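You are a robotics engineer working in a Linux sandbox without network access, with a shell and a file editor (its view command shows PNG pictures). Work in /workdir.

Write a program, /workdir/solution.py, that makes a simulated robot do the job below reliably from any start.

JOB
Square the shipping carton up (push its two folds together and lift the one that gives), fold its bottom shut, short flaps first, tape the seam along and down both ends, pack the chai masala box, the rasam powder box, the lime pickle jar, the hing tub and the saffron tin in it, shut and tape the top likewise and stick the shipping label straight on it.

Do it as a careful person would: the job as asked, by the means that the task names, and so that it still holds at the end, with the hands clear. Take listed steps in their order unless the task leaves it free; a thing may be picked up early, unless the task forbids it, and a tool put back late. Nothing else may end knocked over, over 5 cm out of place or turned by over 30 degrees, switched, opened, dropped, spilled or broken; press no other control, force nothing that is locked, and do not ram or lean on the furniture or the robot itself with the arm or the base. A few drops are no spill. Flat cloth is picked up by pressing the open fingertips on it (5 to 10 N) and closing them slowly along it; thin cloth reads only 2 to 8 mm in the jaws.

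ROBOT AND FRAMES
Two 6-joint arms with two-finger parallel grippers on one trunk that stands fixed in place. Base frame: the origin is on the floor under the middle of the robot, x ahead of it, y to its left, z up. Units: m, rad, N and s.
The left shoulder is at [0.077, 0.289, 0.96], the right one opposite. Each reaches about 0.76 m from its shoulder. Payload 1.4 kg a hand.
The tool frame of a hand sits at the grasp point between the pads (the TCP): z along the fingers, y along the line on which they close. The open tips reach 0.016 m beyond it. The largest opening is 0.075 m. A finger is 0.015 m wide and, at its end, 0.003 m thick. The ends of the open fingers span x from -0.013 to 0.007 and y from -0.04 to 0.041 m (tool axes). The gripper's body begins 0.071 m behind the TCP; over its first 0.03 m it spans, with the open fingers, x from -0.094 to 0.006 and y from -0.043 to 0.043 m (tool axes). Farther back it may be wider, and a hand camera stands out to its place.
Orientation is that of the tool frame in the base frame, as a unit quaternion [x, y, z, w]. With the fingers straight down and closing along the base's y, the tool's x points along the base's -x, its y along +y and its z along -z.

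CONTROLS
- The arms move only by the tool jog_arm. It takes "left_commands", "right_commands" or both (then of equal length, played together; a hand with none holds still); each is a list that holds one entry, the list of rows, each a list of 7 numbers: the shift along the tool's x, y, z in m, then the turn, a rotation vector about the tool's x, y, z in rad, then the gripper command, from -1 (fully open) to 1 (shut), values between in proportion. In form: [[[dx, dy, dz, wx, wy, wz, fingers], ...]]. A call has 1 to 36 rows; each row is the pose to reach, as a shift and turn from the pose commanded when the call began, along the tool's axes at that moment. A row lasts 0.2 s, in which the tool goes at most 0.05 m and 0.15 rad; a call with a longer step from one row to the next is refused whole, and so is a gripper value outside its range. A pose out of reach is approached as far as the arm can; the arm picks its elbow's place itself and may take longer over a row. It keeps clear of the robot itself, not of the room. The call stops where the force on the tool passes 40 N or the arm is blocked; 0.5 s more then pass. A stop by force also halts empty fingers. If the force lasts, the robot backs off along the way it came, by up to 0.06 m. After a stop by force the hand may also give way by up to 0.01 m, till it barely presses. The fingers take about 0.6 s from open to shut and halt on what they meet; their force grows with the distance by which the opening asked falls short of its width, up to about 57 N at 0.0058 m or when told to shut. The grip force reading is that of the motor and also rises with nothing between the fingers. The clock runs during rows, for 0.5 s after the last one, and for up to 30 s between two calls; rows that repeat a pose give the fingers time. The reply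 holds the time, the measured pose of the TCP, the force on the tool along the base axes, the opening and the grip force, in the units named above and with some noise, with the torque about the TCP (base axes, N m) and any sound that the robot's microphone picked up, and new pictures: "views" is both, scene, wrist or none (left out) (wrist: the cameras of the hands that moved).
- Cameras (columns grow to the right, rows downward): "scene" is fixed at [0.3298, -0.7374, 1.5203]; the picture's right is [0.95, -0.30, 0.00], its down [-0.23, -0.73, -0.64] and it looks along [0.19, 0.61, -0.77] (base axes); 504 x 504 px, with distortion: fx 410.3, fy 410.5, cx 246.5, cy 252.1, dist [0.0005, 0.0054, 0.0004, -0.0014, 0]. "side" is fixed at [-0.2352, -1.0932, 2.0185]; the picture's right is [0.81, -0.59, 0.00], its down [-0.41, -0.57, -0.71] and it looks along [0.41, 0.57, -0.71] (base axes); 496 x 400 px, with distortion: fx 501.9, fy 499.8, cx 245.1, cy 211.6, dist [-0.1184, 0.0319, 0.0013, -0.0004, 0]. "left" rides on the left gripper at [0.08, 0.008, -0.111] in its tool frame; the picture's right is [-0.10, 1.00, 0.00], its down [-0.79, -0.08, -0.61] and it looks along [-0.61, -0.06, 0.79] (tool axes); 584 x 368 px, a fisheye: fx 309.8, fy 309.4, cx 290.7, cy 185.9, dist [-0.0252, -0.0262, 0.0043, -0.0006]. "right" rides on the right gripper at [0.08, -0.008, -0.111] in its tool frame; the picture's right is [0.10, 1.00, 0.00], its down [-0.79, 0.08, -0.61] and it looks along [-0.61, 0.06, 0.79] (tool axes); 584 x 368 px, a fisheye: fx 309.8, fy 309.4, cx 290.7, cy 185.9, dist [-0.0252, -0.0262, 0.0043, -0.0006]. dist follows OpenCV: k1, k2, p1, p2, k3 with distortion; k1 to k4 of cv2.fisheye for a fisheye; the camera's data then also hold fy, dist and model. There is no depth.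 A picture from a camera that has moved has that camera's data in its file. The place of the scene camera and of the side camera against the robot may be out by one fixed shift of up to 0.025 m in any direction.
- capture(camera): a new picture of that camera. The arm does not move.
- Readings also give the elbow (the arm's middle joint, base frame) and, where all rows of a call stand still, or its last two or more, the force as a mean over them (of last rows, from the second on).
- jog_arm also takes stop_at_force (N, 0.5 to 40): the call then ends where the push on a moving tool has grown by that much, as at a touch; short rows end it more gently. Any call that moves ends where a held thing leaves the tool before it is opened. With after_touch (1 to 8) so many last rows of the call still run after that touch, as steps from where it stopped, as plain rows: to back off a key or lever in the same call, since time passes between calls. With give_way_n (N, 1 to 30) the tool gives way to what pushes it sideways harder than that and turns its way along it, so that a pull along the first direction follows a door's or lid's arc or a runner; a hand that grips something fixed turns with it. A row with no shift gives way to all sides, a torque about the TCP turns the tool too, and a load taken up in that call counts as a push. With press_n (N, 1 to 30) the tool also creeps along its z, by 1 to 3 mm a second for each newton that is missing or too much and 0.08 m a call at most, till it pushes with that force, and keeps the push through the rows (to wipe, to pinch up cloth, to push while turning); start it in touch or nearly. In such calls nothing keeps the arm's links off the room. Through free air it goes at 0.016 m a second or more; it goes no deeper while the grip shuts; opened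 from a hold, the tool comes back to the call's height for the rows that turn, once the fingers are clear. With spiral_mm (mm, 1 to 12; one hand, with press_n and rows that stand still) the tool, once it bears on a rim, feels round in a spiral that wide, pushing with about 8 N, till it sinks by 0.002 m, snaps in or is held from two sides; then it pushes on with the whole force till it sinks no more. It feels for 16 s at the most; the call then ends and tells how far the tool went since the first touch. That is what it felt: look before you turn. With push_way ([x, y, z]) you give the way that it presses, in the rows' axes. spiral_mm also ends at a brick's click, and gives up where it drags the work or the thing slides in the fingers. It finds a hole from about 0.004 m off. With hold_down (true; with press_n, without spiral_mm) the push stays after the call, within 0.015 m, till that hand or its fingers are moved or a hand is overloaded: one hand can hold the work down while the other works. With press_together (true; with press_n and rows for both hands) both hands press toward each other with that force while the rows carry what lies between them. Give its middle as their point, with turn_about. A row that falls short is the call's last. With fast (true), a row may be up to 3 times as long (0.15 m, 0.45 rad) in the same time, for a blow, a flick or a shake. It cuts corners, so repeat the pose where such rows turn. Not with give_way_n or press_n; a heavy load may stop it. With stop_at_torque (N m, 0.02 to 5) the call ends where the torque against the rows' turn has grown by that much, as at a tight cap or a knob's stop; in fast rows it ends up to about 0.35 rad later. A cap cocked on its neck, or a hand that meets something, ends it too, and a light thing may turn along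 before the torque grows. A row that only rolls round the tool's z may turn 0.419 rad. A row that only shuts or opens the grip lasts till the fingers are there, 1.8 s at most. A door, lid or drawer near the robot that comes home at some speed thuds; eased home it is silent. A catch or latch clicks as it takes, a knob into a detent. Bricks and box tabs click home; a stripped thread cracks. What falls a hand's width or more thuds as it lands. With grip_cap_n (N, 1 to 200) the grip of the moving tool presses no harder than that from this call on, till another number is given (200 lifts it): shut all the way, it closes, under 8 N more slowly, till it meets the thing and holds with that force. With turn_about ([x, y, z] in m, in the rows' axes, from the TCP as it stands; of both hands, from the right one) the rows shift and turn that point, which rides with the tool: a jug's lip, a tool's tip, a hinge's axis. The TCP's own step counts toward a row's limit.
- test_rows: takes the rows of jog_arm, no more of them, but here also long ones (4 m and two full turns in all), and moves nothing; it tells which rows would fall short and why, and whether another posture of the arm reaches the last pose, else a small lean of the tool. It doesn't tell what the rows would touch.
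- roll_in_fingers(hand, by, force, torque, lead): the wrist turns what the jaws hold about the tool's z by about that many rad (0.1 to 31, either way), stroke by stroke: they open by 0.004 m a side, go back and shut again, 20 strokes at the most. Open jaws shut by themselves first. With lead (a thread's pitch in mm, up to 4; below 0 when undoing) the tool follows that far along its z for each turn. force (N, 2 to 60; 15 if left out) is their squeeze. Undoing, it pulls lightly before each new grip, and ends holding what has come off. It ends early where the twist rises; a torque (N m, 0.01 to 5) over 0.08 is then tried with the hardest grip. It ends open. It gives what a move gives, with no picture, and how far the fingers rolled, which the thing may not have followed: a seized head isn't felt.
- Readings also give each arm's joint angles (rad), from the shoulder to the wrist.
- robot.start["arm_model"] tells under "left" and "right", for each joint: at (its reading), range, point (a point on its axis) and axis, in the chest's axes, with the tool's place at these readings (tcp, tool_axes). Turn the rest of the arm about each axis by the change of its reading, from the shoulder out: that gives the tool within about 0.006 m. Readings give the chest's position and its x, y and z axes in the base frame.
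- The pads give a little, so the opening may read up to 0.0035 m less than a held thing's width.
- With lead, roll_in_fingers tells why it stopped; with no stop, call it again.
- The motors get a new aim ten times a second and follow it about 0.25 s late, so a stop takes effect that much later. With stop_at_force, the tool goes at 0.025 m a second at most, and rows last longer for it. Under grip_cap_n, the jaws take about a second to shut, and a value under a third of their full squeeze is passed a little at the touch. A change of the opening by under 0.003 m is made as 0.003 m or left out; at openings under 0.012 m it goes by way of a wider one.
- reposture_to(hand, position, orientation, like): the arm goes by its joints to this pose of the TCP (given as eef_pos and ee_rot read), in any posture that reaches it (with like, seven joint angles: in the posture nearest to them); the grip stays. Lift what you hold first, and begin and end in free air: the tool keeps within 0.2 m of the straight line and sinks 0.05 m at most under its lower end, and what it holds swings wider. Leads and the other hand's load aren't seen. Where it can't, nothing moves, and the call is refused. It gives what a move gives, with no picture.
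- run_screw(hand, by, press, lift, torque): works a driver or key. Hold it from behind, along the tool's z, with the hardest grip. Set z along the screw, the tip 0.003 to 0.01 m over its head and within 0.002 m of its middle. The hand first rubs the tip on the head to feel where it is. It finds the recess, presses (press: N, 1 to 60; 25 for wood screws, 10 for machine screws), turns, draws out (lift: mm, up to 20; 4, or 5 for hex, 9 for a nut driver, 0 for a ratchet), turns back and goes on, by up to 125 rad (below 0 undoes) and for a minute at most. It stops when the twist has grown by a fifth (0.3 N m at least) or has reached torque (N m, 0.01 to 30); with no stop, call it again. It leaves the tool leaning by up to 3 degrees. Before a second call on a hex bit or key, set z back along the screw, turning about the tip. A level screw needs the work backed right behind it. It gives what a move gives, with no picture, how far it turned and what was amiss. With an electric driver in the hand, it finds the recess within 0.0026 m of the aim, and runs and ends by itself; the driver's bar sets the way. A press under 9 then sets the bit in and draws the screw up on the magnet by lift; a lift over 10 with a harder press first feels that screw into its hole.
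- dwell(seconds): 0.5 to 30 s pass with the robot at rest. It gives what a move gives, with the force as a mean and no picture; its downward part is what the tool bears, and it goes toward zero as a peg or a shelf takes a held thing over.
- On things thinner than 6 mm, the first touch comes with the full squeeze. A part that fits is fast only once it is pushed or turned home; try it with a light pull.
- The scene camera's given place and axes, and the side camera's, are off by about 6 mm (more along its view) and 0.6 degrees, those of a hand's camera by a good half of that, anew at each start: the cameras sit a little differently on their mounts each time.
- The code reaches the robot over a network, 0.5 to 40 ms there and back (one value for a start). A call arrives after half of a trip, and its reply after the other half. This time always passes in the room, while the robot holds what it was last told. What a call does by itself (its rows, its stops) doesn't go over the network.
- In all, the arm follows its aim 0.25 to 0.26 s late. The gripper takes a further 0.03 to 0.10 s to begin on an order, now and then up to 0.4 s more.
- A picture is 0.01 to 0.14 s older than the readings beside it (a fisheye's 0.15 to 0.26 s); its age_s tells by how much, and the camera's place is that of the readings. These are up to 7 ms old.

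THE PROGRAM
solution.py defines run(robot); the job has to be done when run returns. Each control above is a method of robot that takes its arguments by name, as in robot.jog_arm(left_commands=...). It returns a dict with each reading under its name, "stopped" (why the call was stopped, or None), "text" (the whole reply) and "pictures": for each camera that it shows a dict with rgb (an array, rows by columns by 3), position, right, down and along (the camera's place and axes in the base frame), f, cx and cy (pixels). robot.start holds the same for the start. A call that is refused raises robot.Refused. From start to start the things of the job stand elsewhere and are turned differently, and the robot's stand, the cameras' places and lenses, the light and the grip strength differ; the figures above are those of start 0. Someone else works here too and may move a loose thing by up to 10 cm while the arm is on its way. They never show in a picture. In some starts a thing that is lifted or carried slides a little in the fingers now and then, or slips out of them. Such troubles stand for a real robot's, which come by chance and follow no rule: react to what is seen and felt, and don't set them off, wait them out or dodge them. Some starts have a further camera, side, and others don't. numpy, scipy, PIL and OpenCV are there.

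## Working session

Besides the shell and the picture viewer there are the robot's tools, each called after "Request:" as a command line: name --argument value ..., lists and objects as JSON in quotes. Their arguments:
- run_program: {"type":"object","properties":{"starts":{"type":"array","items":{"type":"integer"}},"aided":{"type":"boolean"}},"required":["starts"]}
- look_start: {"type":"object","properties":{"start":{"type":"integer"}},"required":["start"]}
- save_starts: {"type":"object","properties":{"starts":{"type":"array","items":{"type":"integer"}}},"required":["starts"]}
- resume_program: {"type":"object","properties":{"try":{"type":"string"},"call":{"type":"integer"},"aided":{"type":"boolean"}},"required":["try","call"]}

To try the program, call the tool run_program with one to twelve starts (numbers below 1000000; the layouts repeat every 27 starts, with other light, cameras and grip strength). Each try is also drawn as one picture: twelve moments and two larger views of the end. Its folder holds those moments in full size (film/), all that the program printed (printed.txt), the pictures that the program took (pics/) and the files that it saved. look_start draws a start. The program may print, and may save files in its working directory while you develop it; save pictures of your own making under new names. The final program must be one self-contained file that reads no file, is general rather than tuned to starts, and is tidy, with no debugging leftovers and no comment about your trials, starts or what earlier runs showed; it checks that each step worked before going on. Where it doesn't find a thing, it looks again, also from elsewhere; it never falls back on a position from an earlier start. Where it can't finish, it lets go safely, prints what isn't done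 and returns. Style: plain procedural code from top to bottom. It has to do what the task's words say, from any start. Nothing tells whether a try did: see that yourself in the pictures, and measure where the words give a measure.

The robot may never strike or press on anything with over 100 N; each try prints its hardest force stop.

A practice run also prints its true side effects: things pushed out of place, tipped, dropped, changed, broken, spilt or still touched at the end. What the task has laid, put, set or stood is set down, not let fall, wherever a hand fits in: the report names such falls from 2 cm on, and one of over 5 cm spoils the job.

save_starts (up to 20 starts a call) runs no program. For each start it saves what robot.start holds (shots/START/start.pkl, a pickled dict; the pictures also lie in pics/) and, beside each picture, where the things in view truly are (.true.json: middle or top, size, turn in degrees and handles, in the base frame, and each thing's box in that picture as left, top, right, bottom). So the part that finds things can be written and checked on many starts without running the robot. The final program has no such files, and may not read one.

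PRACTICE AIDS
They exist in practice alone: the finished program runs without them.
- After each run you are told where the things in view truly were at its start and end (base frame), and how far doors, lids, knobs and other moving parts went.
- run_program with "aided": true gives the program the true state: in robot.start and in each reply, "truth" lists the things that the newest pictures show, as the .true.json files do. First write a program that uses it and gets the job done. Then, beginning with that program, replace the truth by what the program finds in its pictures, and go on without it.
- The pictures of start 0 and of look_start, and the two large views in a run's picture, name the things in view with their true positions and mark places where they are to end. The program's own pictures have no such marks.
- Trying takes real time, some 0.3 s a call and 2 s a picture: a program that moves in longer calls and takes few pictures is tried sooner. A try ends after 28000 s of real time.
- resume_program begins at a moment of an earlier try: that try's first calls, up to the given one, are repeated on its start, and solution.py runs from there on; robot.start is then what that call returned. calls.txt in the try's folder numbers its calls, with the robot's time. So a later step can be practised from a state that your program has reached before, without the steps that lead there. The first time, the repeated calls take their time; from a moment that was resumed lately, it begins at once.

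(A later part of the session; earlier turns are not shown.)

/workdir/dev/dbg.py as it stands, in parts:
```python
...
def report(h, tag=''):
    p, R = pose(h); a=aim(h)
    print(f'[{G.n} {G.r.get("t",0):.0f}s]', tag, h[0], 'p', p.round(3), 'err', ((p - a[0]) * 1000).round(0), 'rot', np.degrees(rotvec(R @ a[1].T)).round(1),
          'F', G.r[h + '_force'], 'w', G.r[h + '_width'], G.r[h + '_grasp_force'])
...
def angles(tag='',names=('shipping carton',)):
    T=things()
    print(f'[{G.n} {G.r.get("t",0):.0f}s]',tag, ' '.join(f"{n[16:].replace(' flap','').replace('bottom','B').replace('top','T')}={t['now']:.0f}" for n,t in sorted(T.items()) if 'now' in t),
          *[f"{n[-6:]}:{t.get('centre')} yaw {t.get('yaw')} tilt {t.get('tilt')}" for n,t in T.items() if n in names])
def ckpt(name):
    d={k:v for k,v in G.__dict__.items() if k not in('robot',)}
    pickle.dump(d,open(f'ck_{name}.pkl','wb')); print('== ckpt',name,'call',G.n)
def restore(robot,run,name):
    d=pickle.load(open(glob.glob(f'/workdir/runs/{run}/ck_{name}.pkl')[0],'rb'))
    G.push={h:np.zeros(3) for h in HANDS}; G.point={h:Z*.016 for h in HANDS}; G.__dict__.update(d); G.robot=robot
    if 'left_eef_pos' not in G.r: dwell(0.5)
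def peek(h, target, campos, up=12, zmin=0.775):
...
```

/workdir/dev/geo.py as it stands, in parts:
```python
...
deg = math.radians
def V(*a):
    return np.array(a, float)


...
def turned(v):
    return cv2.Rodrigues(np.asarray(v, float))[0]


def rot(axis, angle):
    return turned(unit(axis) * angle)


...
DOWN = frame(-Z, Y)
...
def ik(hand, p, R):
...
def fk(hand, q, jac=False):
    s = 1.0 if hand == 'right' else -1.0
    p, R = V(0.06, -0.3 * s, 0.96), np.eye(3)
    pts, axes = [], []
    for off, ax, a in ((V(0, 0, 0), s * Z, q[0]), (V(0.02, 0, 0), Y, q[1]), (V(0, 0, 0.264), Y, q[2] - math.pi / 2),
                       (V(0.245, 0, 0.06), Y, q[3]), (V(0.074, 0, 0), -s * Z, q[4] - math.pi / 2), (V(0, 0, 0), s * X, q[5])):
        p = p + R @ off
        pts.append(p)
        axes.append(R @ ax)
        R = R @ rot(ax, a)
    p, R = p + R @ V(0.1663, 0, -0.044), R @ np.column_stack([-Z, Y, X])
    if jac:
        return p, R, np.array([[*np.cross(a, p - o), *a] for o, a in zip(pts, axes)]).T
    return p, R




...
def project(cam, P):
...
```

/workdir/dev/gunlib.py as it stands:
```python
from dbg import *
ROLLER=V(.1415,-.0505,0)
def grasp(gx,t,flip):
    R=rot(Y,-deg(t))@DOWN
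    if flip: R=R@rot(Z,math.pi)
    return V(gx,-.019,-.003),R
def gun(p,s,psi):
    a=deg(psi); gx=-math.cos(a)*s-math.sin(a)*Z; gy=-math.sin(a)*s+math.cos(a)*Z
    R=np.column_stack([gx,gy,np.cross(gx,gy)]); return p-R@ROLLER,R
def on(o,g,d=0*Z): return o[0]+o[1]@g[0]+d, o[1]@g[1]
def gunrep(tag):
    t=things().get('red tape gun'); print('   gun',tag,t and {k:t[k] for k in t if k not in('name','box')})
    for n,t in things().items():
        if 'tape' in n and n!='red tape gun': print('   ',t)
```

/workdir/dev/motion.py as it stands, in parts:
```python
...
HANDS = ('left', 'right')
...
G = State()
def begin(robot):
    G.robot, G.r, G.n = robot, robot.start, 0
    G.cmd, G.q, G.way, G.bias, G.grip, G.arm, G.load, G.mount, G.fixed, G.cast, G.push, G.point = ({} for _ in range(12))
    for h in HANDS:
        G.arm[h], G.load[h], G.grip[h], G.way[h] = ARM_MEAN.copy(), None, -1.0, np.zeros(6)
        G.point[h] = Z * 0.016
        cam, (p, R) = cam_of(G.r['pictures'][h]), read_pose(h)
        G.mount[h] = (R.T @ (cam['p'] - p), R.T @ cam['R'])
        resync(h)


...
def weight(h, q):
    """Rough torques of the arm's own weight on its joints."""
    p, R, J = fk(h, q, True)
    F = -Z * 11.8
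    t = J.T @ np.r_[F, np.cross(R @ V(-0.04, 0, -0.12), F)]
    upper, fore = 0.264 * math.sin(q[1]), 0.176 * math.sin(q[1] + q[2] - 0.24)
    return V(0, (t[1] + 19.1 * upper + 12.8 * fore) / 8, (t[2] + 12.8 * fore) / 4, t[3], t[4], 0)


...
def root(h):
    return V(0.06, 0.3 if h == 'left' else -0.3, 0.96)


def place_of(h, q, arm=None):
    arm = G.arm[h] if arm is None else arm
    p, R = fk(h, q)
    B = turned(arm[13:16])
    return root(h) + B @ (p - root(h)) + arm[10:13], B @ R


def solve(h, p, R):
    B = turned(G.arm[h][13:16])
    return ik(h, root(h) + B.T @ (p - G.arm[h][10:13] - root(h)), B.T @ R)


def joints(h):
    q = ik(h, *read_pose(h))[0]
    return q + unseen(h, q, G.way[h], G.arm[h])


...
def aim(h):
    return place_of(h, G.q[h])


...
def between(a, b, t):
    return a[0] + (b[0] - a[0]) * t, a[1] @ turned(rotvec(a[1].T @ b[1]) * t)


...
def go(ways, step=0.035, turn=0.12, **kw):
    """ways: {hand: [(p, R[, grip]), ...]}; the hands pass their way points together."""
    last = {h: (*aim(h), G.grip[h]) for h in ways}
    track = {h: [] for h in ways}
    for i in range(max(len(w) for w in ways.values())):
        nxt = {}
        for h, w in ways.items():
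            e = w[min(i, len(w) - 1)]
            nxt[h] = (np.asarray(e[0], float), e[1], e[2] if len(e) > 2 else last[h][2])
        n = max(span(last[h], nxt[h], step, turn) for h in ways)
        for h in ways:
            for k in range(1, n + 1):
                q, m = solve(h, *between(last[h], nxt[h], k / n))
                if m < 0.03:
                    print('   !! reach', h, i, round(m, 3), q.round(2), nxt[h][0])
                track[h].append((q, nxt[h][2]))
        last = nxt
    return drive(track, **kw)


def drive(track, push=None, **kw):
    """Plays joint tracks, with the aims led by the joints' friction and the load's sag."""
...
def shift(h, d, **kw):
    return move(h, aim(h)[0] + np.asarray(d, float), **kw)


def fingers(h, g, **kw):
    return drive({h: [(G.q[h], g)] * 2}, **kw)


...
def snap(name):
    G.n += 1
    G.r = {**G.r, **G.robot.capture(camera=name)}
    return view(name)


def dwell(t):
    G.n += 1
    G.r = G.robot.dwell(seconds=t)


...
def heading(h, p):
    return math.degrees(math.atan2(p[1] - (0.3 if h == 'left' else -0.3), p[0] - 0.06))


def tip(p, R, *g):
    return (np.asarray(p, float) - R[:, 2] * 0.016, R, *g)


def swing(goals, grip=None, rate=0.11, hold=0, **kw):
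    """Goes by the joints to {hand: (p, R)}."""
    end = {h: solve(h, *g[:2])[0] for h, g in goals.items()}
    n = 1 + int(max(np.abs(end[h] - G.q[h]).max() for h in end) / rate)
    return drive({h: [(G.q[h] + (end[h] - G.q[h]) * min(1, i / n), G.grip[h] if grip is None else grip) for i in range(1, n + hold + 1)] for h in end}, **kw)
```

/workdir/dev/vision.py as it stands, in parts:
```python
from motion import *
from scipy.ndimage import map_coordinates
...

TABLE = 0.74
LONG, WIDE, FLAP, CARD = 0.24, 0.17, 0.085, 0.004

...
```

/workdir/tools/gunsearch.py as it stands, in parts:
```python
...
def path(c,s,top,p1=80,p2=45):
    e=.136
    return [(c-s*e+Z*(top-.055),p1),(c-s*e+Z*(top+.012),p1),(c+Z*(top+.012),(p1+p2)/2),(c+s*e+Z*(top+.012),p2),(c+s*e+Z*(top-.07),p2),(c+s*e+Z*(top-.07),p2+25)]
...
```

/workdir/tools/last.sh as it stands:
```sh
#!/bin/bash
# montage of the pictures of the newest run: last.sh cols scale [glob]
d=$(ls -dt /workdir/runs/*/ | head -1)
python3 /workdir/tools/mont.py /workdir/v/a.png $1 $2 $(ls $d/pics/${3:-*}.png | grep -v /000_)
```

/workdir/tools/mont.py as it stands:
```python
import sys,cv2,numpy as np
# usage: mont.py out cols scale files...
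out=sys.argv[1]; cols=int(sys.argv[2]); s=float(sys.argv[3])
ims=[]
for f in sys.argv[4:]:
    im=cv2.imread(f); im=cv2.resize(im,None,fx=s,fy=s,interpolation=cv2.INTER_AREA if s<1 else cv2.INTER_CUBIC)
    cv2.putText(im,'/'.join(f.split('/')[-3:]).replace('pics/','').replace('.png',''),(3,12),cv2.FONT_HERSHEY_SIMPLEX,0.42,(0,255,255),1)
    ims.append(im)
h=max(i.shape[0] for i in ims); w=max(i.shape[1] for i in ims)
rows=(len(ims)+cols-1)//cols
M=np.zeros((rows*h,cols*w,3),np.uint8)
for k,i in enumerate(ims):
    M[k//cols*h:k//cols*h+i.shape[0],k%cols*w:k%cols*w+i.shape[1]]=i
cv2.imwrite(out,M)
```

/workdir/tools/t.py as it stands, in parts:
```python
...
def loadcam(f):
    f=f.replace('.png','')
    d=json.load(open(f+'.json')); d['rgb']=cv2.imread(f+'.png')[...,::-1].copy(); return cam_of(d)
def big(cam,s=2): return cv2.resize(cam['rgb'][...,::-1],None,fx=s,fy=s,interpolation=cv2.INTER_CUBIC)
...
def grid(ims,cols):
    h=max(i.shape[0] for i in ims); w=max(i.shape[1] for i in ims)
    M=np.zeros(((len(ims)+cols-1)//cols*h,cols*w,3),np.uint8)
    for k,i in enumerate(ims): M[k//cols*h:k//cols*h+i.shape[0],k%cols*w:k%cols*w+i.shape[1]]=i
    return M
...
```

View /workdir/v/a.png

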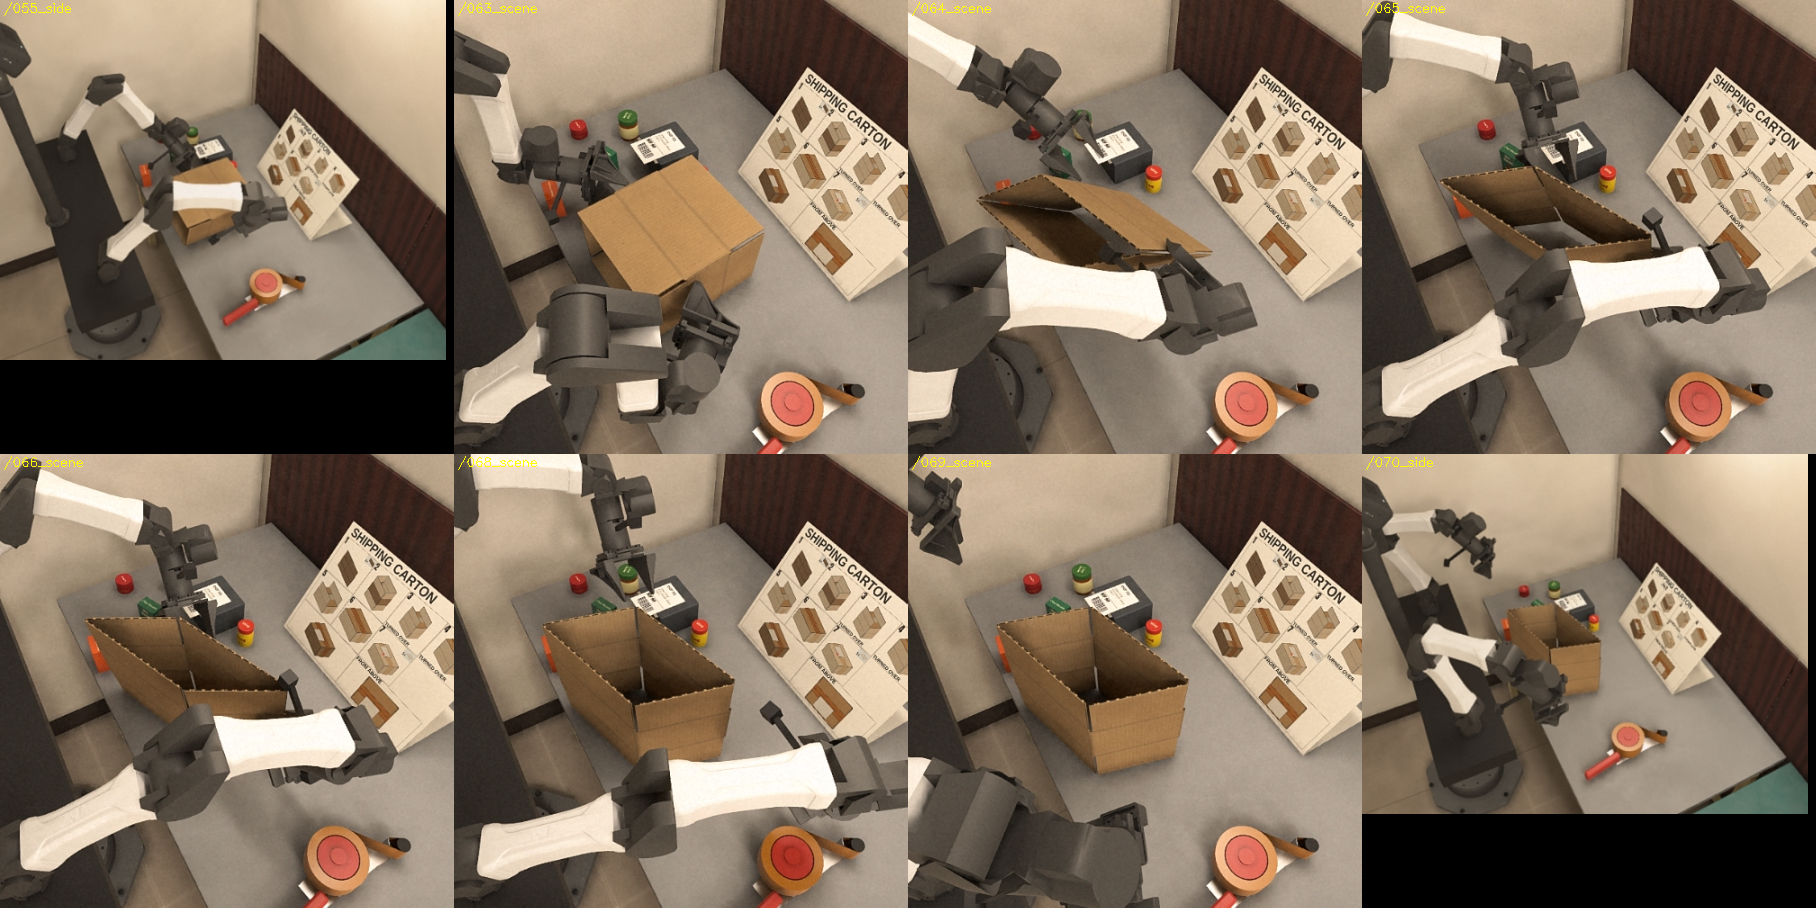

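```bash
cd /workdir
head -c 2500 runs/027_start5/printed.txt | grep -v reach; cat > tools/earsearch.py <<'EOF'
from t import *
def lean(heading, tilt, roll=0.0): return rot(Z, deg(heading)) @ rot(Y, -deg(tilt)) @ DOWN @ rot(Z, deg(roll))
def ear(h,c,psi,th,a,dl,depth=.03,v=-0.005):
    s=1 if h=='left' else -1
    B=rot(Z,deg(psi))@rot(Y,deg(th)); E=rot(Z,-s*deg(a))
    tipp=c+B@(V(-.047,s*.122,v)+E@V(-.085+depth,0,0)); R=B@E@lean(0,90-dl)
    return tipp-R[:,2]*.016,R
for cx,cy,psi in ((.48,-.14,0),(.52,-.14,0),(.48,-.14,-15),(.52,-.14,-15),(.52,-.2,-20)):
    for a in (0,25,45):
        print('start',cx,cy,psi,'a',a,' '.join(h[0]+':'+' '.join('%d:%.2f'%(dl,ik(h,*ear(h,V(cx,cy,.829),psi,0,a,dl))[1]) for dl in (10,15,20,25,30)) for h in('left','right')))
for cx,cy,psi in ((.42,-.14,0),(.46,-.14,0),(.42,-.14,-15),(.46,-.14,-15),(.42,-.05,0)):
    for a in (0,25,45,60):
        print('end',cx,cy,psi,'a',a,' '.join(h[0]+':'+' '.join('%d:%.2f'%(dl,ik(h,*ear(h,V(cx,cy,.88),psi,90,a,dl))[1]) for dl in (-10,0,10,20,30)) for h in('left','right')))
EOF
cd tools; python3 earsearch.py
```

```text
[44 128s] clamped back B=0 back T=0 back wall=90 left B=0 left T=0 left wall=90 right B=-0 right T=-0 right wall=90 carton:[0.483, -0.139, 0.742] yaw -85.0 tilt 0
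[44 128s]  l p [ 0.445 -0.008  0.876] err [ 6. -2.  5.] rot [-0.9 -1.2  1.3] F [-3.7, 10.1, 3.2] w 0.0605 0.0
[44 128s]  r p [ 0.451 -0.277  0.872] err [ 2. -2.  1.] rot [-0.3 -0.2 -1.5] F [1.3, -9.3, 1.3] w 0.0594 0.0
[45 131s] 45 back B=0 back wall=136 left B=0 left T=0 left wall=44 right B=-0 right T=-0 right wall=44 carton:[0.377, -0.073, 0.852] yaw -75.0 tilt 47
[46 133s] 90 back B=0 back wall=141 front B=1 left B=0 left T=-0 left wall=39 right B=-0 right wall=39 carton:[0.365, -0.089, 0.873] yaw -65.0 tilt 73
[46 133s]  l p [ 0.498 -0.048  0.946] err [ -4. -32.  18.] rot [-5.9 -5.2 -4.7] F [-10.2, 3.3, -0.1] w 0.0605 0.0
[46 133s]  r p [ 0.538 -0.269  0.927] err [36. 15. -1.] rot [ 2.6 -9.9 -0.7] F [-5.9, 1.4, -1.2] w 0.0594 0.1
start 0.48 -0.14 0 a 0 l:10:0.43 15:0.48 20:0.54 25:0.61 30:0.68 r:10:-0.79 15:-0.41 20:-0.03 25:0.02 30:0.09
start 0.48 -0.14 0 a 25 l:10:-0.00 15:0.22 20:0.44 25:0.53 30:0.60 r:10:-0.44 15:-0.09 20:0.07 25:0.12 30:0.18
start 0.48 -0.14 0 a 45 l:10:-0.08 15:0.14 20:0.36 25:0.48 30:0.54 r:10:0.28 15:0.35 20:0.39 25:0.44 30:0.48
start 0.52 -0.14 0 a 0 l:10:0.47 15:0.56 20:0.62 25:0.68 30:0.75 r:10:-0.45 15:-0.15 20:0.12 25:0.17 30:0.24
start 0.52 -0.14 0 a 25 l:10:0.07 15:0.28 20:0.49 25:0.65 30:0.71 r:10:-0.22 15:0.06 20:0.22 25:0.27 30:0.33
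start 0.52 -0.14 0 a 45 l:10:0.04 15:0.25 20:0.45 25:0.62 30:0.69 r:10:0.34 15:0.41 20:0.48 25:0.56 30:0.62
start 0.48 -0.14 -15 a 0 l:10:0.15 15:0.37 20:0.58 25:0.68 30:0.75 r:10:-0.39 15:0.00 20:0.03 25:0.08 30:0.14
start 0.48 -0.14 -15 a 25 l:10:-0.01 15:0.20 20:0.41 25:0.56 30:0.63 r:10:-1.26 15:-0.83 20:-0.24 25:-0.10 30:-0.03
start 0.48 -0.14 -15 a 45 l:10:0.15 15:0.37 20:0.58 25:0.68 30:0.75 r:10:-0.54 15:-0.12 20:-0.01 25:0.04 30:0.11
start 0.52 -0.14 -15 a 0 l:10:0.21 15:0.41 20:0.61 25:0.80 30:0.86 r:10:-0.25 15:0.07 20:0.16 25:0.20 30:0.26
start 0.52 -0.14 -15 a 25 l:10:0.11 15:0.30 20:0.50 25:0.69 30:0.78 r:10:-0.70 15:-0.35 20:0.01 25:0.06 30:0.12
start 0.52 -0.14 -15 a 45 l:10:0.28 15:0.49 20:0.69 25:0.86 30:0.92 r:10:-0.29 15:0.04 20:0.14 25:0.19 30:0.25
start 0.52 -0.2 -20 a 0 l:10:0.33 15:0.52 20:0.71 25:0.89 30:1.07 r:10:-0.41 15:-0.06 20:0.08 25:0.12 30:0.19
start 0.52 -0.2 -20 a 25 l:10:0.25 15:0.43 20:0.62 25:0.80 30:0.98 r:10:-0.82 15:-0.43 20:-0.04 25:0.01 30:0.08
start 0.52 -0.2 -20 a 45 l:10:0.42 15:0.61 20:0.81 25:0.94 30:0.98 r:10:-0.24 15:0.10 20:0.13 25:0.18 30:0.24
end 0.42 -0.14 0 a 0 l:-10:-0.22 0:-0.47 10:-0.73 20:-0.96 30:-1.16 r:-10:0.25 0:0.00 10:-0.28 20:-0.63 30:-0.73
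end 0.42 -0.14 0 a 25 l:-10:0.50 0:0.21 10:-0.25 20:-0.38 30:-0.67 r:-10:0.26 0:0.01 10:-0.28 20:-0.67 30:-0.77
end 0.42 -0.14 0 a 45 l:-10:0.91 0:0.64 10:0.29 20:-0.24 30:-0.50 r:-10:0.18 0:-0.11 10:-0.41 20:-0.77 30:-0.86
end 0.42 -0.14 0 a 60 l:-10:0.66 0:0.55 10:0.48 20:-0.00 30:-0.56 r:-10:0.01 0:-0.30 10:-0.62 20:-0.91 30:-0.98
end 0.46 -0.14 0 a 0 l:-10:-0.46 0:-0.75 10:-1.03 20:-1.27 30:-1.49 r:-10:0.17 0:-0.16 10:-0.49 20:-0.60 30:-0.71
end 0.46 -0.14 0 a 25 l:-10:0.38 0:-0.10 10:-0.40 20:-0.72 30:-1.02 r:-10:0.20 0:-0.13 10:-0.52 20:-0.63 30:-0.74
end 0.46 -0.14 0 a 45 l:-10:0.84 0:0.51 10:0.03 20:-0.36 30:-0.74 r:-10:0.12 0:-0.26 10:-0.62 20:-0.74 30:-0.84
end 0.46 -0.14 0 a 60 l:-10:0.64 0:0.54 10:0.34 20:-0.31 30:-0.63 r:-10:-0.05 0:-0.50 10:-0.77 20:-0.88 30:-0.96
end 0.42 -0.14 -15 a 0 l:-10:-0.42 0:-0.76 10:-1.07 20:-1.35 30:-1.59 r:-10:0.27 0:0.07 10:-0.13 20:-0.36 30:-0.68
end 0.42 -0.14 -15 a 25 l:-10:0.13 0:-0.32 10:-0.69 20:-1.02 30:-1.31 r:-10:0.45 0:0.23 10:0.01 20:-0.21 30:-0.45
end 0.42 -0.14 -15 a 45 l:-10:0.48 0:-0.12 10:-0.46 20:-0.84 30:-1.17 r:-10:0.50 0:0.25 10:0.00 20:-0.23 30:-0.47
end 0.42 -0.14 -15 a 60 l:-10:0.51 0:0.11 10:-0.38 20:-0.80 30:-1.15 r:-10:0.47 0:0.15 10:-0.11 20:-0.35 30:-0.57
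end 0.46 -0.14 -15 a 0 l:-10:-0.69 0:-1.05 10:-1.37 20:-1.66 30:-1.91 r:-10:0.22 0:-0.02 10:-0.31 20:-0.62 30:-0.72
end 0.46 -0.14 -15 a 25 l:-10:-0.25 0:-0.65 10:-1.02 20:-1.36 30:-1.66 r:-10:0.43 0:0.18 10:-0.08 20:-0.39 30:-0.71
end 0.46 -0.14 -15 a 45 l:-10:0.23 0:-0.40 10:-0.83 20:-1.21 30:-1.54 r:-10:0.52 0:0.23 10:-0.06 20:-0.37 30:-0.79
end 0.46 -0.14 -15 a 60 l:-10:0.50 0:-0.28 10:-0.77 20:-1.19 30:-1.53 r:-10:0.48 0:0.16 10:-0.17 20:-0.48 30:-0.91
end 0.42 -0.05 0 a 0 l:-10:0.07 0:-0.36 10:-0.46 20:-0.56 30:-0.77 r:-10:0.21 0:-0.06 10:-0.45 20:-0.61 30:-0.71
end 0.42 -0.05 0 a 25 l:-10:0.49 0:0.22 10:-0.09 20:-0.49 30:-0.62 r:-10:0.40 0:0.14 10:-0.15 20:-0.60 30:-0.71
end 0.42 -0.05 0 a 45 l:-10:0.77 0:0.46 10:0.12 20:-0.28 30:-0.66 r:-10:0.48 0:0.17 10:-0.13 20:-0.49 30:-0.79
end 0.42 -0.05 0 a 60 l:-10:0.53 0:0.49 10:0.15 20:-0.30 30:-0.76 r:-10:0.47 0:0.09 10:-0.25 20:-0.62 30:-0.91
```

```bash
cd /workdir; sed -i "s/if m < 0.03:/if m < 0.03 and k == n:/" dev/motion.py; cat >> dev/tipping.py <<'EOF'
def raise_by_flap(h,pivot,psi,back,high,goal,gpsi,roll=-90,yaw=0):
    """pivot: middle of the far lower edge; the upper flap's hinge lies back and high from it."""
    def at(p,ps,th,tau,dz=0,out=0):
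        A=rot(Z,ps); H=p+A@rot(Y,deg(th))@V(-back,0,high)+Z*dz
        B=A@rot(Y,deg(90-tau)); R=B@rot(Z,deg(yaw))@lean(0,90,roll)
        return tip(H-B@X*(.057+out),R)
    a=at(pivot,psi,0,90); R=at(pivot,psi,0,70)[1]
    a=tip(a[0]+a[1][:,2]*.016-Z*.004,R)
    swing({h:(a[0]-R[:,2]*.07,R)},grip=-.6)
    go({h:[a]},step=.02)
    go({h:[(*a,.3),(*at(pivot,psi,0,70),.6),(*at(pivot,psi,0,70),1.),(*at(pivot,psi,0,70),1.)]},step=.008,views='scene'); report(h,'pinch'); angles('pinch')
    go({h:[at(pivot+(goal-pivot)*k,psi+(gpsi-psi)*k,28*k,70-25*k,-.004*k) for k in (.1,.3,.5,.75,1)]},step=.015,views='scene'); report(h); angles('28')
    go({h:[at(goal,gpsi,th,45-(th-28)*.35,-.008) for th in (40,50,60)]},step=.015,views='scene'); report(h); angles('60')
    go({h:[at(goal,gpsi,th,45-(th-28)*.35,-.004) for th in (70,80,90,90)]},step=.012,views='scene'); report(h); angles('90')
    fingers(h,-.2); R=aim(h)[1]; shift(h,-R[:,2]*.06,views='scene'); angles('free')
EOF
cat > solution.py <<'EOF'
import sys; sys.path.insert(0, '/workdir/dev')
from tipping import *
def run(robot):
    restore(robot,'021_start5','sq')
    go({'left':[(V(.42,.1,1.0),aim('left')[1])],'right':[(V(.42,-.40,1.0),lean(0,20,70))]})
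    swing({'left': (V(0.3, 0.2, 1.05), lean(-20, 35)), 'right': (V(0.28, -0.35, 1.0), lean(0, 50,70))})
    raise_by_flap('right',V(.609,-.147,.745),deg(2),.183,.16,V(.41,-.2,.74),0,roll=90,yaw=10)
    swing({'left': (V(0.3, 0.2, 1.05), lean(-20, 35)), 'right': (V(0.28, -0.48, 1.08), lean(-20, 35))},views='scene'); angles('end'); snap('side')
    ckpt('stand')
EOF
```

```text
(no output)
```

Request:
resume_program --try "021_start5" --call 37 --aided true

```text
start 5: the program ran to its end; ended at 144 s after 12 calls; force stops 0; side effects: none; picture: runs/028_start5/film.png
truly, at the start (base frame, m): shipping carton middle [0.478, -0.105, 0.742], turned -90.0 degrees; chai masala box middle [0.479, 0.19, 0.777], turned -68.0 degrees; shipping carton inside top [0.433, -0.105, 0.828], turned -90.0 degrees; rasam powder box middle [0.333, 0.112, 0.777], turned 81.0 degrees; lime pickle jar middle [0.588, 0.282, 0.775], turned -138.0 degrees; hing tub middle [0.658, 0.027, 0.771], turned -71.0 degrees; saffron tin middle [0.469, 0.352, 0.758], turned 96.0 degrees; shipping label middle [0.603, 0.14, 0.815], turned -90.0 degrees; shipping carton left bottom flap middle [0.388, -0.07, 0.749], turned to 0.0 degrees (shut 90.0, open 0.0); shipping carton front bottom flap middle [0.384, -0.105, 0.742], turned to 0.0 degrees (shut 90.0, open 0.0); shipping carton left wall middle [0.478, -0.07, 0.749], turned to 2.0 degrees (shut 90.0, open 0.0); shipping carton back bottom flap middle [0.384, -0.275, 0.752], turned to 0.0 degrees (shut 90.0, open 0.0); shipping carton right bottom flap middle [0.388, -0.31, 0.745], turned to -0.0 degrees (shut 90.0, open 0.0); shipping carton back wall middle [0.478, -0.275, 0.752], turned to 178.0 degrees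 (shut 90.0, open 0.0); label feeder middle [0.629, 0.14, 0.777], turned -90.0 degrees; shipping carton left top flap middle [0.568, -0.07, 0.749], turned to 0.0 degrees (shut 90.0, open 0.0)
truly, at the end (base frame, m): shipping carton middle [0.508, -0.077, 0.742], turned -93.0 degrees; chai masala box middle [0.479, 0.19, 0.777], turned -68.0 degrees; rasam powder box middle [0.322, 0.137, 0.777], turned 82.0 degrees; lime pickle jar middle [0.588, 0.282, 0.775], turned -138.0 degrees; hing tub middle [0.67, 0.03, 0.771], turned -82.0 degrees; saffron tin middle [0.469, 0.352, 0.758], turned 96.0 degrees; shipping label middle [0.603, 0.14, 0.815], turned -90.0 degrees; shipping carton left bottom flap middle [0.422, 0.008, 0.819], turned to 0.0 degrees (shut 90.0, open 0.0); shipping carton left wall middle [0.512, 0.004, 0.819], turned to 61.3 degrees (shut 90.0, open 0.0); shipping carton right bottom flap middle [0.411, -0.235, 0.817], turned to -0.5 degrees (shut 90.0, open 0.0); red tape gun middle [0.487, -0.526, 0.769], turned 10.0 degrees; shipping carton back bottom flap middle [0.411, -0.154, 0.894], turned to 1.3 degrees (shut 90.0, open 0.0); shipping carton right wall middle [0.501, -0.239, 0.817], turned to 61.3 degrees (shut 90.0, open 0.0); shipping carton front bottom flap middle [0.414, -0.072, 0.742], turned to 0.8 degrees (shut 90.0, open 0.0); shipping carton back wall middle [0.504, -0.158, 0.895], turned to 118.7 degrees (shut 90.0, open 0.0); shipping carton left top flap middle [0.602, 0.0, 0.819], turned to 0.0 degrees (shut 90.0, open 0.0)
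truly, parts that move: shipping carton left bottom flap turns from 90 (shut) to 0 (open) degrees: 0 at the start, 0 to 0 on the way, 0 at the end; shipping carton front bottom flap turns from 90 (shut) to 0 (open) degrees: 0 at the start, 0 to 0.8 on the way, 0.8 at the end; shipping carton left wall turns from 90 (shut) to 0 (open) degrees: 2 at the start, 2 to 72.5 on the way, 61.3 at the end; shipping carton back bottom flap turns from 90 (shut) to 0 (open) degrees: 0 at the start, 0 to 4.9 on the way, 1.3 at the end; shipping carton right bottom flap turns from 90 (shut) to 0 (open) degrees: -0 at the start, -0.5 to -0 on the way, -0.5 at the end; shipping carton back wall turns from 90 (shut) to 0 (open) degrees: 178 at the start, 107.5 to 178 on the way, 118.7 at the end; shipping carton left top flap turns from 90 (shut) to 0 (open) degrees: 0 at the start, 0 to 0 on the way, 0 at the end; shipping carton front top flap turns from 90 (shut) to 0 (open) degrees: 0.3 at the start, 0.3 to 0.3 on the way, 0.3 at the end
   !! reach right 0 -0.053 [ 0.41 -0.01  3.11 -1.17  1.75  1.7 ] [ 0.3544 -0.1587  0.9064]
   !! reach right 0 -0.053 [ 0.41 -0.01  3.11 -1.17  1.75  1.7 ] [ 0.3544 -0.1587  0.9064]
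   !! reach right 1 -0.001 [ 0.4  -0.27  3.06 -0.87  1.74  1.7 ] [ 0.3579 -0.1585  0.9299]
   !! reach right 2 -0.001 [ 0.4  -0.27  3.06 -0.87  1.74  1.7 ] [ 0.3579 -0.1585  0.9299]
   !! reach right 3 -0.001 [ 0.4  -0.27  3.06 -0.87  1.74  1.7 ] [ 0.3579 -0.1585  0.9299]
[42 128s] pinch r p [ 0.366 -0.155  0.942] err [ 8.  4. 12.] rot [-0.2 -2.2  0.2] F [1.4, 2.9, -2.9] w 0.0 40.4
[42 128s] pinch back B=1 back T=0 back wall=119 front B=1 left B=0 left wall=61 right B=-0 right T=-0 right wall=61 carton:[0.508, -0.077, 0.742] yaw -93.0 tilt 0
   !! reach right 0 0.025 [ 0.4  -0.5   3.03 -0.56  1.74  1.71] [ 0.3471 -0.1627  0.9407]
[43 131s]  r p [ 0.284 -0.199  1.017] err [12.  4.  2.] rot [-0.4 -1.7 -0.3] F [-1.1, 0.6, -2.5] w 0.0 40.8
[43 131s] 28 back B=1 back T=0 back wall=119 front B=1 left B=0 left wall=61 right B=-0 right T=-0 right wall=61 carton:[0.508, -0.077, 0.742] yaw -93.0 tilt 0
[44 134s]  r p [ 0.422 -0.201  1.03 ] err [ 6.  1. -1.] rot [-0.5 -0.5  0.1] F [-4.0, 1.3, -2.1] w 0.0 40.3
[44 134s] 60 back B=1 back T=0 back wall=119 front B=1 left B=0 left wall=61 right B=-0 right T=-0 right wall=61 carton:[0.508, -0.077, 0.742] yaw -93.0 tilt 0
[45 137s]  r p [ 0.546 -0.205  0.987] err [ 5. -3.  1.] rot [ 0.  -0.8 -0.2] F [-6.2, 1.5, -3.3] w 0.0 40.3
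[45 137s] 90 back B=1 back T=0 back wall=119 front T=0 left T=0 left wall=61 right B=-0 right T=-0 right wall=61 carton:[0.508, -0.077, 0.742] yaw -93.0 tilt 0
[47 140s] free back B=1 back T=0 back wall=119 left B=0 left T=0 left wall=61 right B=-0 right T=-0 right wall=61 carton:[0.508, -0.077, 0.742] yaw -93.0 tilt 0
[48 144s] end back B=1 back wall=119 front B=1 left B=0 left T=0 left wall=61 right B=-0 right wall=61 carton:[0.508, -0.077, 0.742] yaw -93.0 tilt 0
== ckpt stand call 49
```

```bash
cd /workdir; tools/last.sh 4 0.9
```

```text
(no output)
```

View /workdir/v/a.png

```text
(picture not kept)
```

```bash
cd /workdir; ls runs | tail -3; cat dev/tipping.py | tail -20; sed -n '/^def go/,/^def drive/p' dev/motion.py
```

```text
026_start5
027_start5
028_start5
    for h in HANDS: report(h)
    p[2]-=.024
    run([at(p,B,90)]*2,step=.008,views='scene'); angles('down')
    bear({h:0*u for h in HANDS},rows=4)
    run([at(p,B,90,.03),at(p,B,90,.06,.08)],step=.02,views='scene'); angles('free')
def raise_by_flap(h,pivot,psi,back,high,goal,gpsi,roll=-90,yaw=0):
    """pivot: middle of the far lower edge; the upper flap's hinge lies back and high from it."""
    def at(p,ps,th,tau,dz=0,out=0):
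        A=rot(Z,ps); H=p+A@rot(Y,deg(th))@V(-back,0,high)+Z*dz
        B=A@rot(Y,deg(90-tau)); R=B@rot(Z,deg(yaw))@lean(0,90,roll)
        return tip(H-B@X*(.057+out),R)
    a=at(pivot,psi,0,90); R=at(pivot,psi,0,70)[1]
    a=tip(a[0]+a[1][:,2]*.016-Z*.004,R)
    swing({h:(a[0]-R[:,2]*.07,R)},grip=-.6)
    go({h:[a]},step=.02)
    go({h:[(*a,.3),(*at(pivot,psi,0,70),.6),(*at(pivot,psi,0,70),1.),(*at(pivot,psi,0,70),1.)]},step=.008,views='scene'); report(h,'pinch'); angles('pinch')
    go({h:[at(pivot+(goal-pivot)*k,psi+(gpsi-psi)*k,28*k,70-25*k,-.004*k) for k in (.1,.3,.5,.75,1)]},step=.015,views='scene'); report(h); angles('28')
    go({h:[at(goal,gpsi,th,45-(th-28)*.35,-.008) for th in (40,50,60)]},step=.015,views='scene'); report(h); angles('60')
    go({h:[at(goal,gpsi,th,45-(th-28)*.35,-.004) for th in (70,80,90,90)]},step=.012,views='scene'); report(h); angles('90')
    fingers(h,-.2); R=aim(h)[1]; shift(h,-R[:,2]*.06,views='scene'); angles('free')
def go(ways, step=0.035, turn=0.12, **kw):
    """ways: {hand: [(p, R[, grip]), ...]}; the hands pass their way points together."""
    last = {h: (*aim(h), G.grip[h]) for h in ways}
    track = {h: [] for h in ways}
    for i in range(max(len(w) for w in ways.values())):
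        nxt = {}
        for h, w in ways.items():
            e = w[min(i, len(w) - 1)]
            nxt[h] = (np.asarray(e[0], float), e[1], e[2] if len(e) > 2 else last[h][2])
        n = max(span(last[h], nxt[h], step, turn) for h in ways)
        for h in ways:
            for k in range(1, n + 1):
                q, m = solve(h, *between(last[h], nxt[h], k / n))
                if m < 0.03 and k == n:
                    print('   !! reach', h, i, round(m, 3), q.round(2), nxt[h][0])
                track[h].append((q, nxt[h][2]))
        last = nxt
    return drive(track, **kw)


def drive(track, push=None, **kw):
```

```bash
cd /workdir; cat > dev/space.py <<'EOF'
from motion import *

TABLE = 0.74
# Balls (x, y, z, radius in the tool's frame) that make up a finger, and the rest of the hand.
FINGER = np.array([(.003, .001, .012, .004), (-.009, .001, .012, .004), (.002, .003, -.008, .005), (-.018, .003, -.008, .005),
                   (0, .007, -.032, .008), (-.017, .007, -.032, .008), (-.034, .007, -.032, .008),
                   (-.004, .011, -.058, .011), (-.028, .011, -.058, .011), (-.052, .011, -.058, .011)])
PALM = np.array([(x, y, -.09, .02) for x in (-.014, -.044, -.074) for y in (-.026, 0, .026)] +
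                [(-.044, 0, -.125, .034), (-.044, 0, -.166, .04), (.02, 0, -.13, .01), (.05, 0, -.125, .01), (.085, 0, -.118, .02)])


def balls(h, q, width=None):
    """Centres and radii of balls that cover an arm and what it holds; the first twenty are the fingers."""
    width = 0.0375 * (1 - G.grip[h]) if width is None else width
    p, R, J, at = fk(h, q, True)
    finger = FINGER + V(0, width / 2, 0, 0)
    hand = np.vstack([finger, finger * V(1, -1, 1, 1), PALM, G.held[h]])
    up = J[3:, 4] * (1 if h == 'left' else -1)
    arm = [(*(at[4] + up * .05), .035), (*at[3], .042), (*at[2], .052)]
    arm += [(*(at[2] + (at[3] - at[2]) * t), .042) for t in (.2, .4, .6, .8)]
    arm = np.array(arm)
    P = np.vstack([p + hand[:, :3] @ R.T, arm[:, :3]])
    return root(h) + (P - root(h)) @ turned(G.arm[h][13:16]).T + G.arm[h][10:13], np.r_[hand[:, 3], arm[:, 3]]


def block(centre, yaw, size):
    return np.asarray(centre, float), rot(Z, yaw), np.asarray(size, float) / 2


def gaps(P, r, blocks):
    """Each ball's distance from the nearest block."""
    best = np.full(len(P), 1.0)
    for c, A, half in blocks:
        d = np.abs((P - c) @ A) - half
        best = np.minimum(best, np.linalg.norm(np.maximum(d, 0), axis=1) + np.minimum(d.max(1), 0))
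    return best - r


def other(h):
    return HANDS[1 - HANDS.index(h)]


def room(h, q, skip=(), width=None, mate=None, first=0):
    """An arm's distance from the things that are known, and from the other arm's balls."""
    P, r = (a[first:] for a in balls(h, q, width))
    gap = gaps(P, r, [b for name, b in G.blocks.items() if name not in skip]).min()
    if mate is not None:
        gap = min(gap, (np.linalg.norm(P[:, None] - mate[0], axis=2) - r[:, None] - mate[1]).min())
    return gap


def rate(h, poses, skip=(), width=None, mate=None, first=0):
    """The least joint margin and the least room over some poses of a hand."""
    solved = [solve(h, *e[:2]) for e in poses]
    margin = min(m for q, m in solved)
    return margin, min(room(h, q, skip, width, mate, first) for q, m in solved) if margin > 0 else -1.0


def strides(way, pace):
    out = []
    for a, b in zip(way, way[1:]):
        n = 1 + int(np.abs(b - a).max() / pace)
        out += [a + (b - a) * i / n for i in range(1, n + 1)]
    return out


def route(h, goal, width, mate):
    """Joint way points to a goal that keep clear of everything; the roomiest that was found."""
    start = G.q[h]
    ends = [(q, room(h, q, (), width, mate)) for q in (start, goal)]

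    def lack(way, worst):
        most = 0.0
        steps = strides(way, 0.07)
        for q in steps[1::3] + steps[::3] + steps[2::3]:
            need = min(0.03, *(gap - 0.003 + 0.04 * np.abs(q - e).max() for e, gap in ends))
            most = max(most, need - room(h, q, (), width, mate))
            if most >= worst:
                break
        return most

    best = (lack([start, goal], 9), [start, goal])
    rng = np.random.default_rng(0)
    for i in range(250):
        if best[0] <= 0:
            break
        spread, vias = 0.03 + i * 0.001, []
        for t in ((0.5,), (0.0, 1.0), (0.2, 0.8))[i % 3]:
            p, R = place_of(h, start + (goal - start) * t)
            d = rng.normal(0, spread, 3) * V(0.6, 0.6, 0.7)
            p = p + V(d[0], d[1], abs(d[2]) + spread / 2) - R[:, 2] * spread * rng.random()
            vias += [q for q, m in (solve(h, p, between((p, R), (p, lean(heading(h, p), 45)), k)[1]) for k in (0, 0.15, 0.3, 0.6)) if m > 0.05][:1]
        way = [start, *vias, goal]
        best = min(best, (lack(way, best[0]), way), key=lambda e: e[0])
    if best[0] > 0:
        print('   !! route', h, round(best[0], 3), [round(e[1], 3) for e in ends])
    return best[1]


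def travel(goals, grip=None, pace=0.11, hold=1, **kw):
    """Takes the hands by their joints to {hand: (p, R)}, round what is in the way."""
    end = {h: solve(h, *g[:2])[0] for h, g in goals.items()}
    grips = {h: G.grip[h] if grip is None else grip for h in end}
    width = {h: 0.0375 * (1 - min(grips[h], G.grip[h])) for h in end}
    if len(end) == 2:
        ways = {h: strides(route(h, end[h], width[h], None), pace) for h in end}
        n = max(map(len, ways.values()))
        ways = {h: [w[min(i, len(w) - 1)] for i in range(n + hold)] for h, w in ways.items()}
        apart = [room('left', a, G.blocks, width['left'], balls('right', b, width['right'])) for a, b in zip(ways['left'], ways['right'])]
        if min(apart) > min(0.04, apart[0] - 0.005, apart[-1] - 0.005):
            return drive({h: [(q, grips[h]) for q in ways[h]] for h in end}, **kw)
    for h in sorted(end, key=lambda h: -room(h, end[h], G.blocks, width[h], balls(other(h), G.q[other(h)]))):
        way = strides(route(h, end[h], width[h], balls(other(h), G.q[other(h)])), pace)
        drive({h: [(q, grips[h]) for q in way + way[-1:] * hold]}, **kw)
    return G.r
EOF
python3 - <<'EOF'
import re
s=open('/workdir/dev/geo.py').read()
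s=s.replace("for o, a in zip(pts, axes)]).T\n","for o, a in zip(pts, axes)]).T, pts\n")
s=s.replace("        return p, R, np.array([[*np.cross(a, p - o), *a] for o, a in zip(pts, axes)]).T, pts\n","        return p, R, np.hstack([np.cross(axes, p - np.array(pts)), axes]).T, pts\n")
open('/workdir/dev/geo.py','w').write(s)
s=open('/workdir/dev/motion.py').read()
s=s.replace("p, R, J = fk(h, q, True)","p, R, J, _ = fk(h, q, True)")
s=s.replace("G.push, G.point = ({} for _ in range(12))","G.push, G.point, G.held, G.blocks = ({} for _ in range(14))")
s=s.replace("        G.point[h] = Z * 0.016\n","        G.point[h], G.held[h] = Z * 0.016, np.zeros((0, 4))\n")
open('/workdir/dev/motion.py','w').write(s)
s=open('/workdir/dev/vision.py').read()
s=s.replace("from motion import *","from space import *").replace("TABLE = 0.74\n","")
open('/workdir/dev/vision.py','w').write(s)
s=open('/workdir/dev/dbg.py').read()
s=s.replace("G.__dict__.update(d); G.robot=robot","G.held={h:np.zeros((0,4)) for h in HANDS}; G.blocks={}; G.__dict__.update(d); G.robot=robot")
s=s.replace("    if 'left_eef_pos' not in G.r: dwell(0.5)","    if robot and 'left_eef_pos' not in G.r: dwell(0.5)")
s+='''def world5():
    B=G.blocks
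    B['table']=block((.6,-.2,.70),0,(.66,1.25,.08)); B['wall']=block((.5,.48,1),0,(2,.1,2)); B['stand']=block((0,0,.83),0,(.26,.9,.1))
    B['poster']=block((.8,-.3,.9),0,(.2,.42,.32)); B['feeder']=block((.62,.14,.778),0,(.14,.12,.076)); B['gun']=block((.487,-.526,.769),deg(10),(.307,.125,.058))
    for n,c,s in (('chai',(.479,.19),(.06,.06,.075)),('rasam',(.322,.137),(.06,.04,.075)),('jar',(.588,.282),(.052,.052,.07)),('hing',(.658,.027),(.04,.04,.062)),('saf',(.469,.352),(.046,.046,.036))):
        B[n]=block((*c,TABLE+s[2]/2),0,s)
'''
open('/workdir/dev/dbg.py','w').write(s)
EOF
cat > tools/drawballs.py <<'EOF'
from t import *
from dbg import *
import time
restore(None,'028_start5','stand')
ims=[]
for run,name,f in (('028_start5','stand','068_scene'),('028_start5','stand','069_side'),('023_start5','gun','047_scene'),('021_start5','sq',None)):
    restore(None,run,name)
    f=f or sorted(glob.glob(f'/workdir/runs/{run}/pics/*side.png'))[-1][:-4].split('/')[-1]
    cam=loadcam(f'/workdir/runs/{run}/pics/{f}'); cam['p'],cam['R']=G.fixed[f[4:]]; im=big(cam)
    for h in HANDS:
        P,r=balls(h,joints(h),G.r[h+'_width']); px=(project(cam,P)+.5)*2; d=(P-cam['p'])@cam['R'][:,2]
        for p,rr,dd in zip(px,r,d): cv2.circle(im,(int(p[0]),int(p[1])),int(rr/dd*cam['f'][0]*2),(0,255,0),1)
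    ims.append(im)
cv2.imwrite('/workdir/v/a.png',grid(ims,2))
world5(); t=time.time()
for i in range(200): room('left',G.q['left'])
print((time.time()-t)/200)
EOF
cd tools; python3 drawballs.py
```

```text
0.00033420443534851077
```

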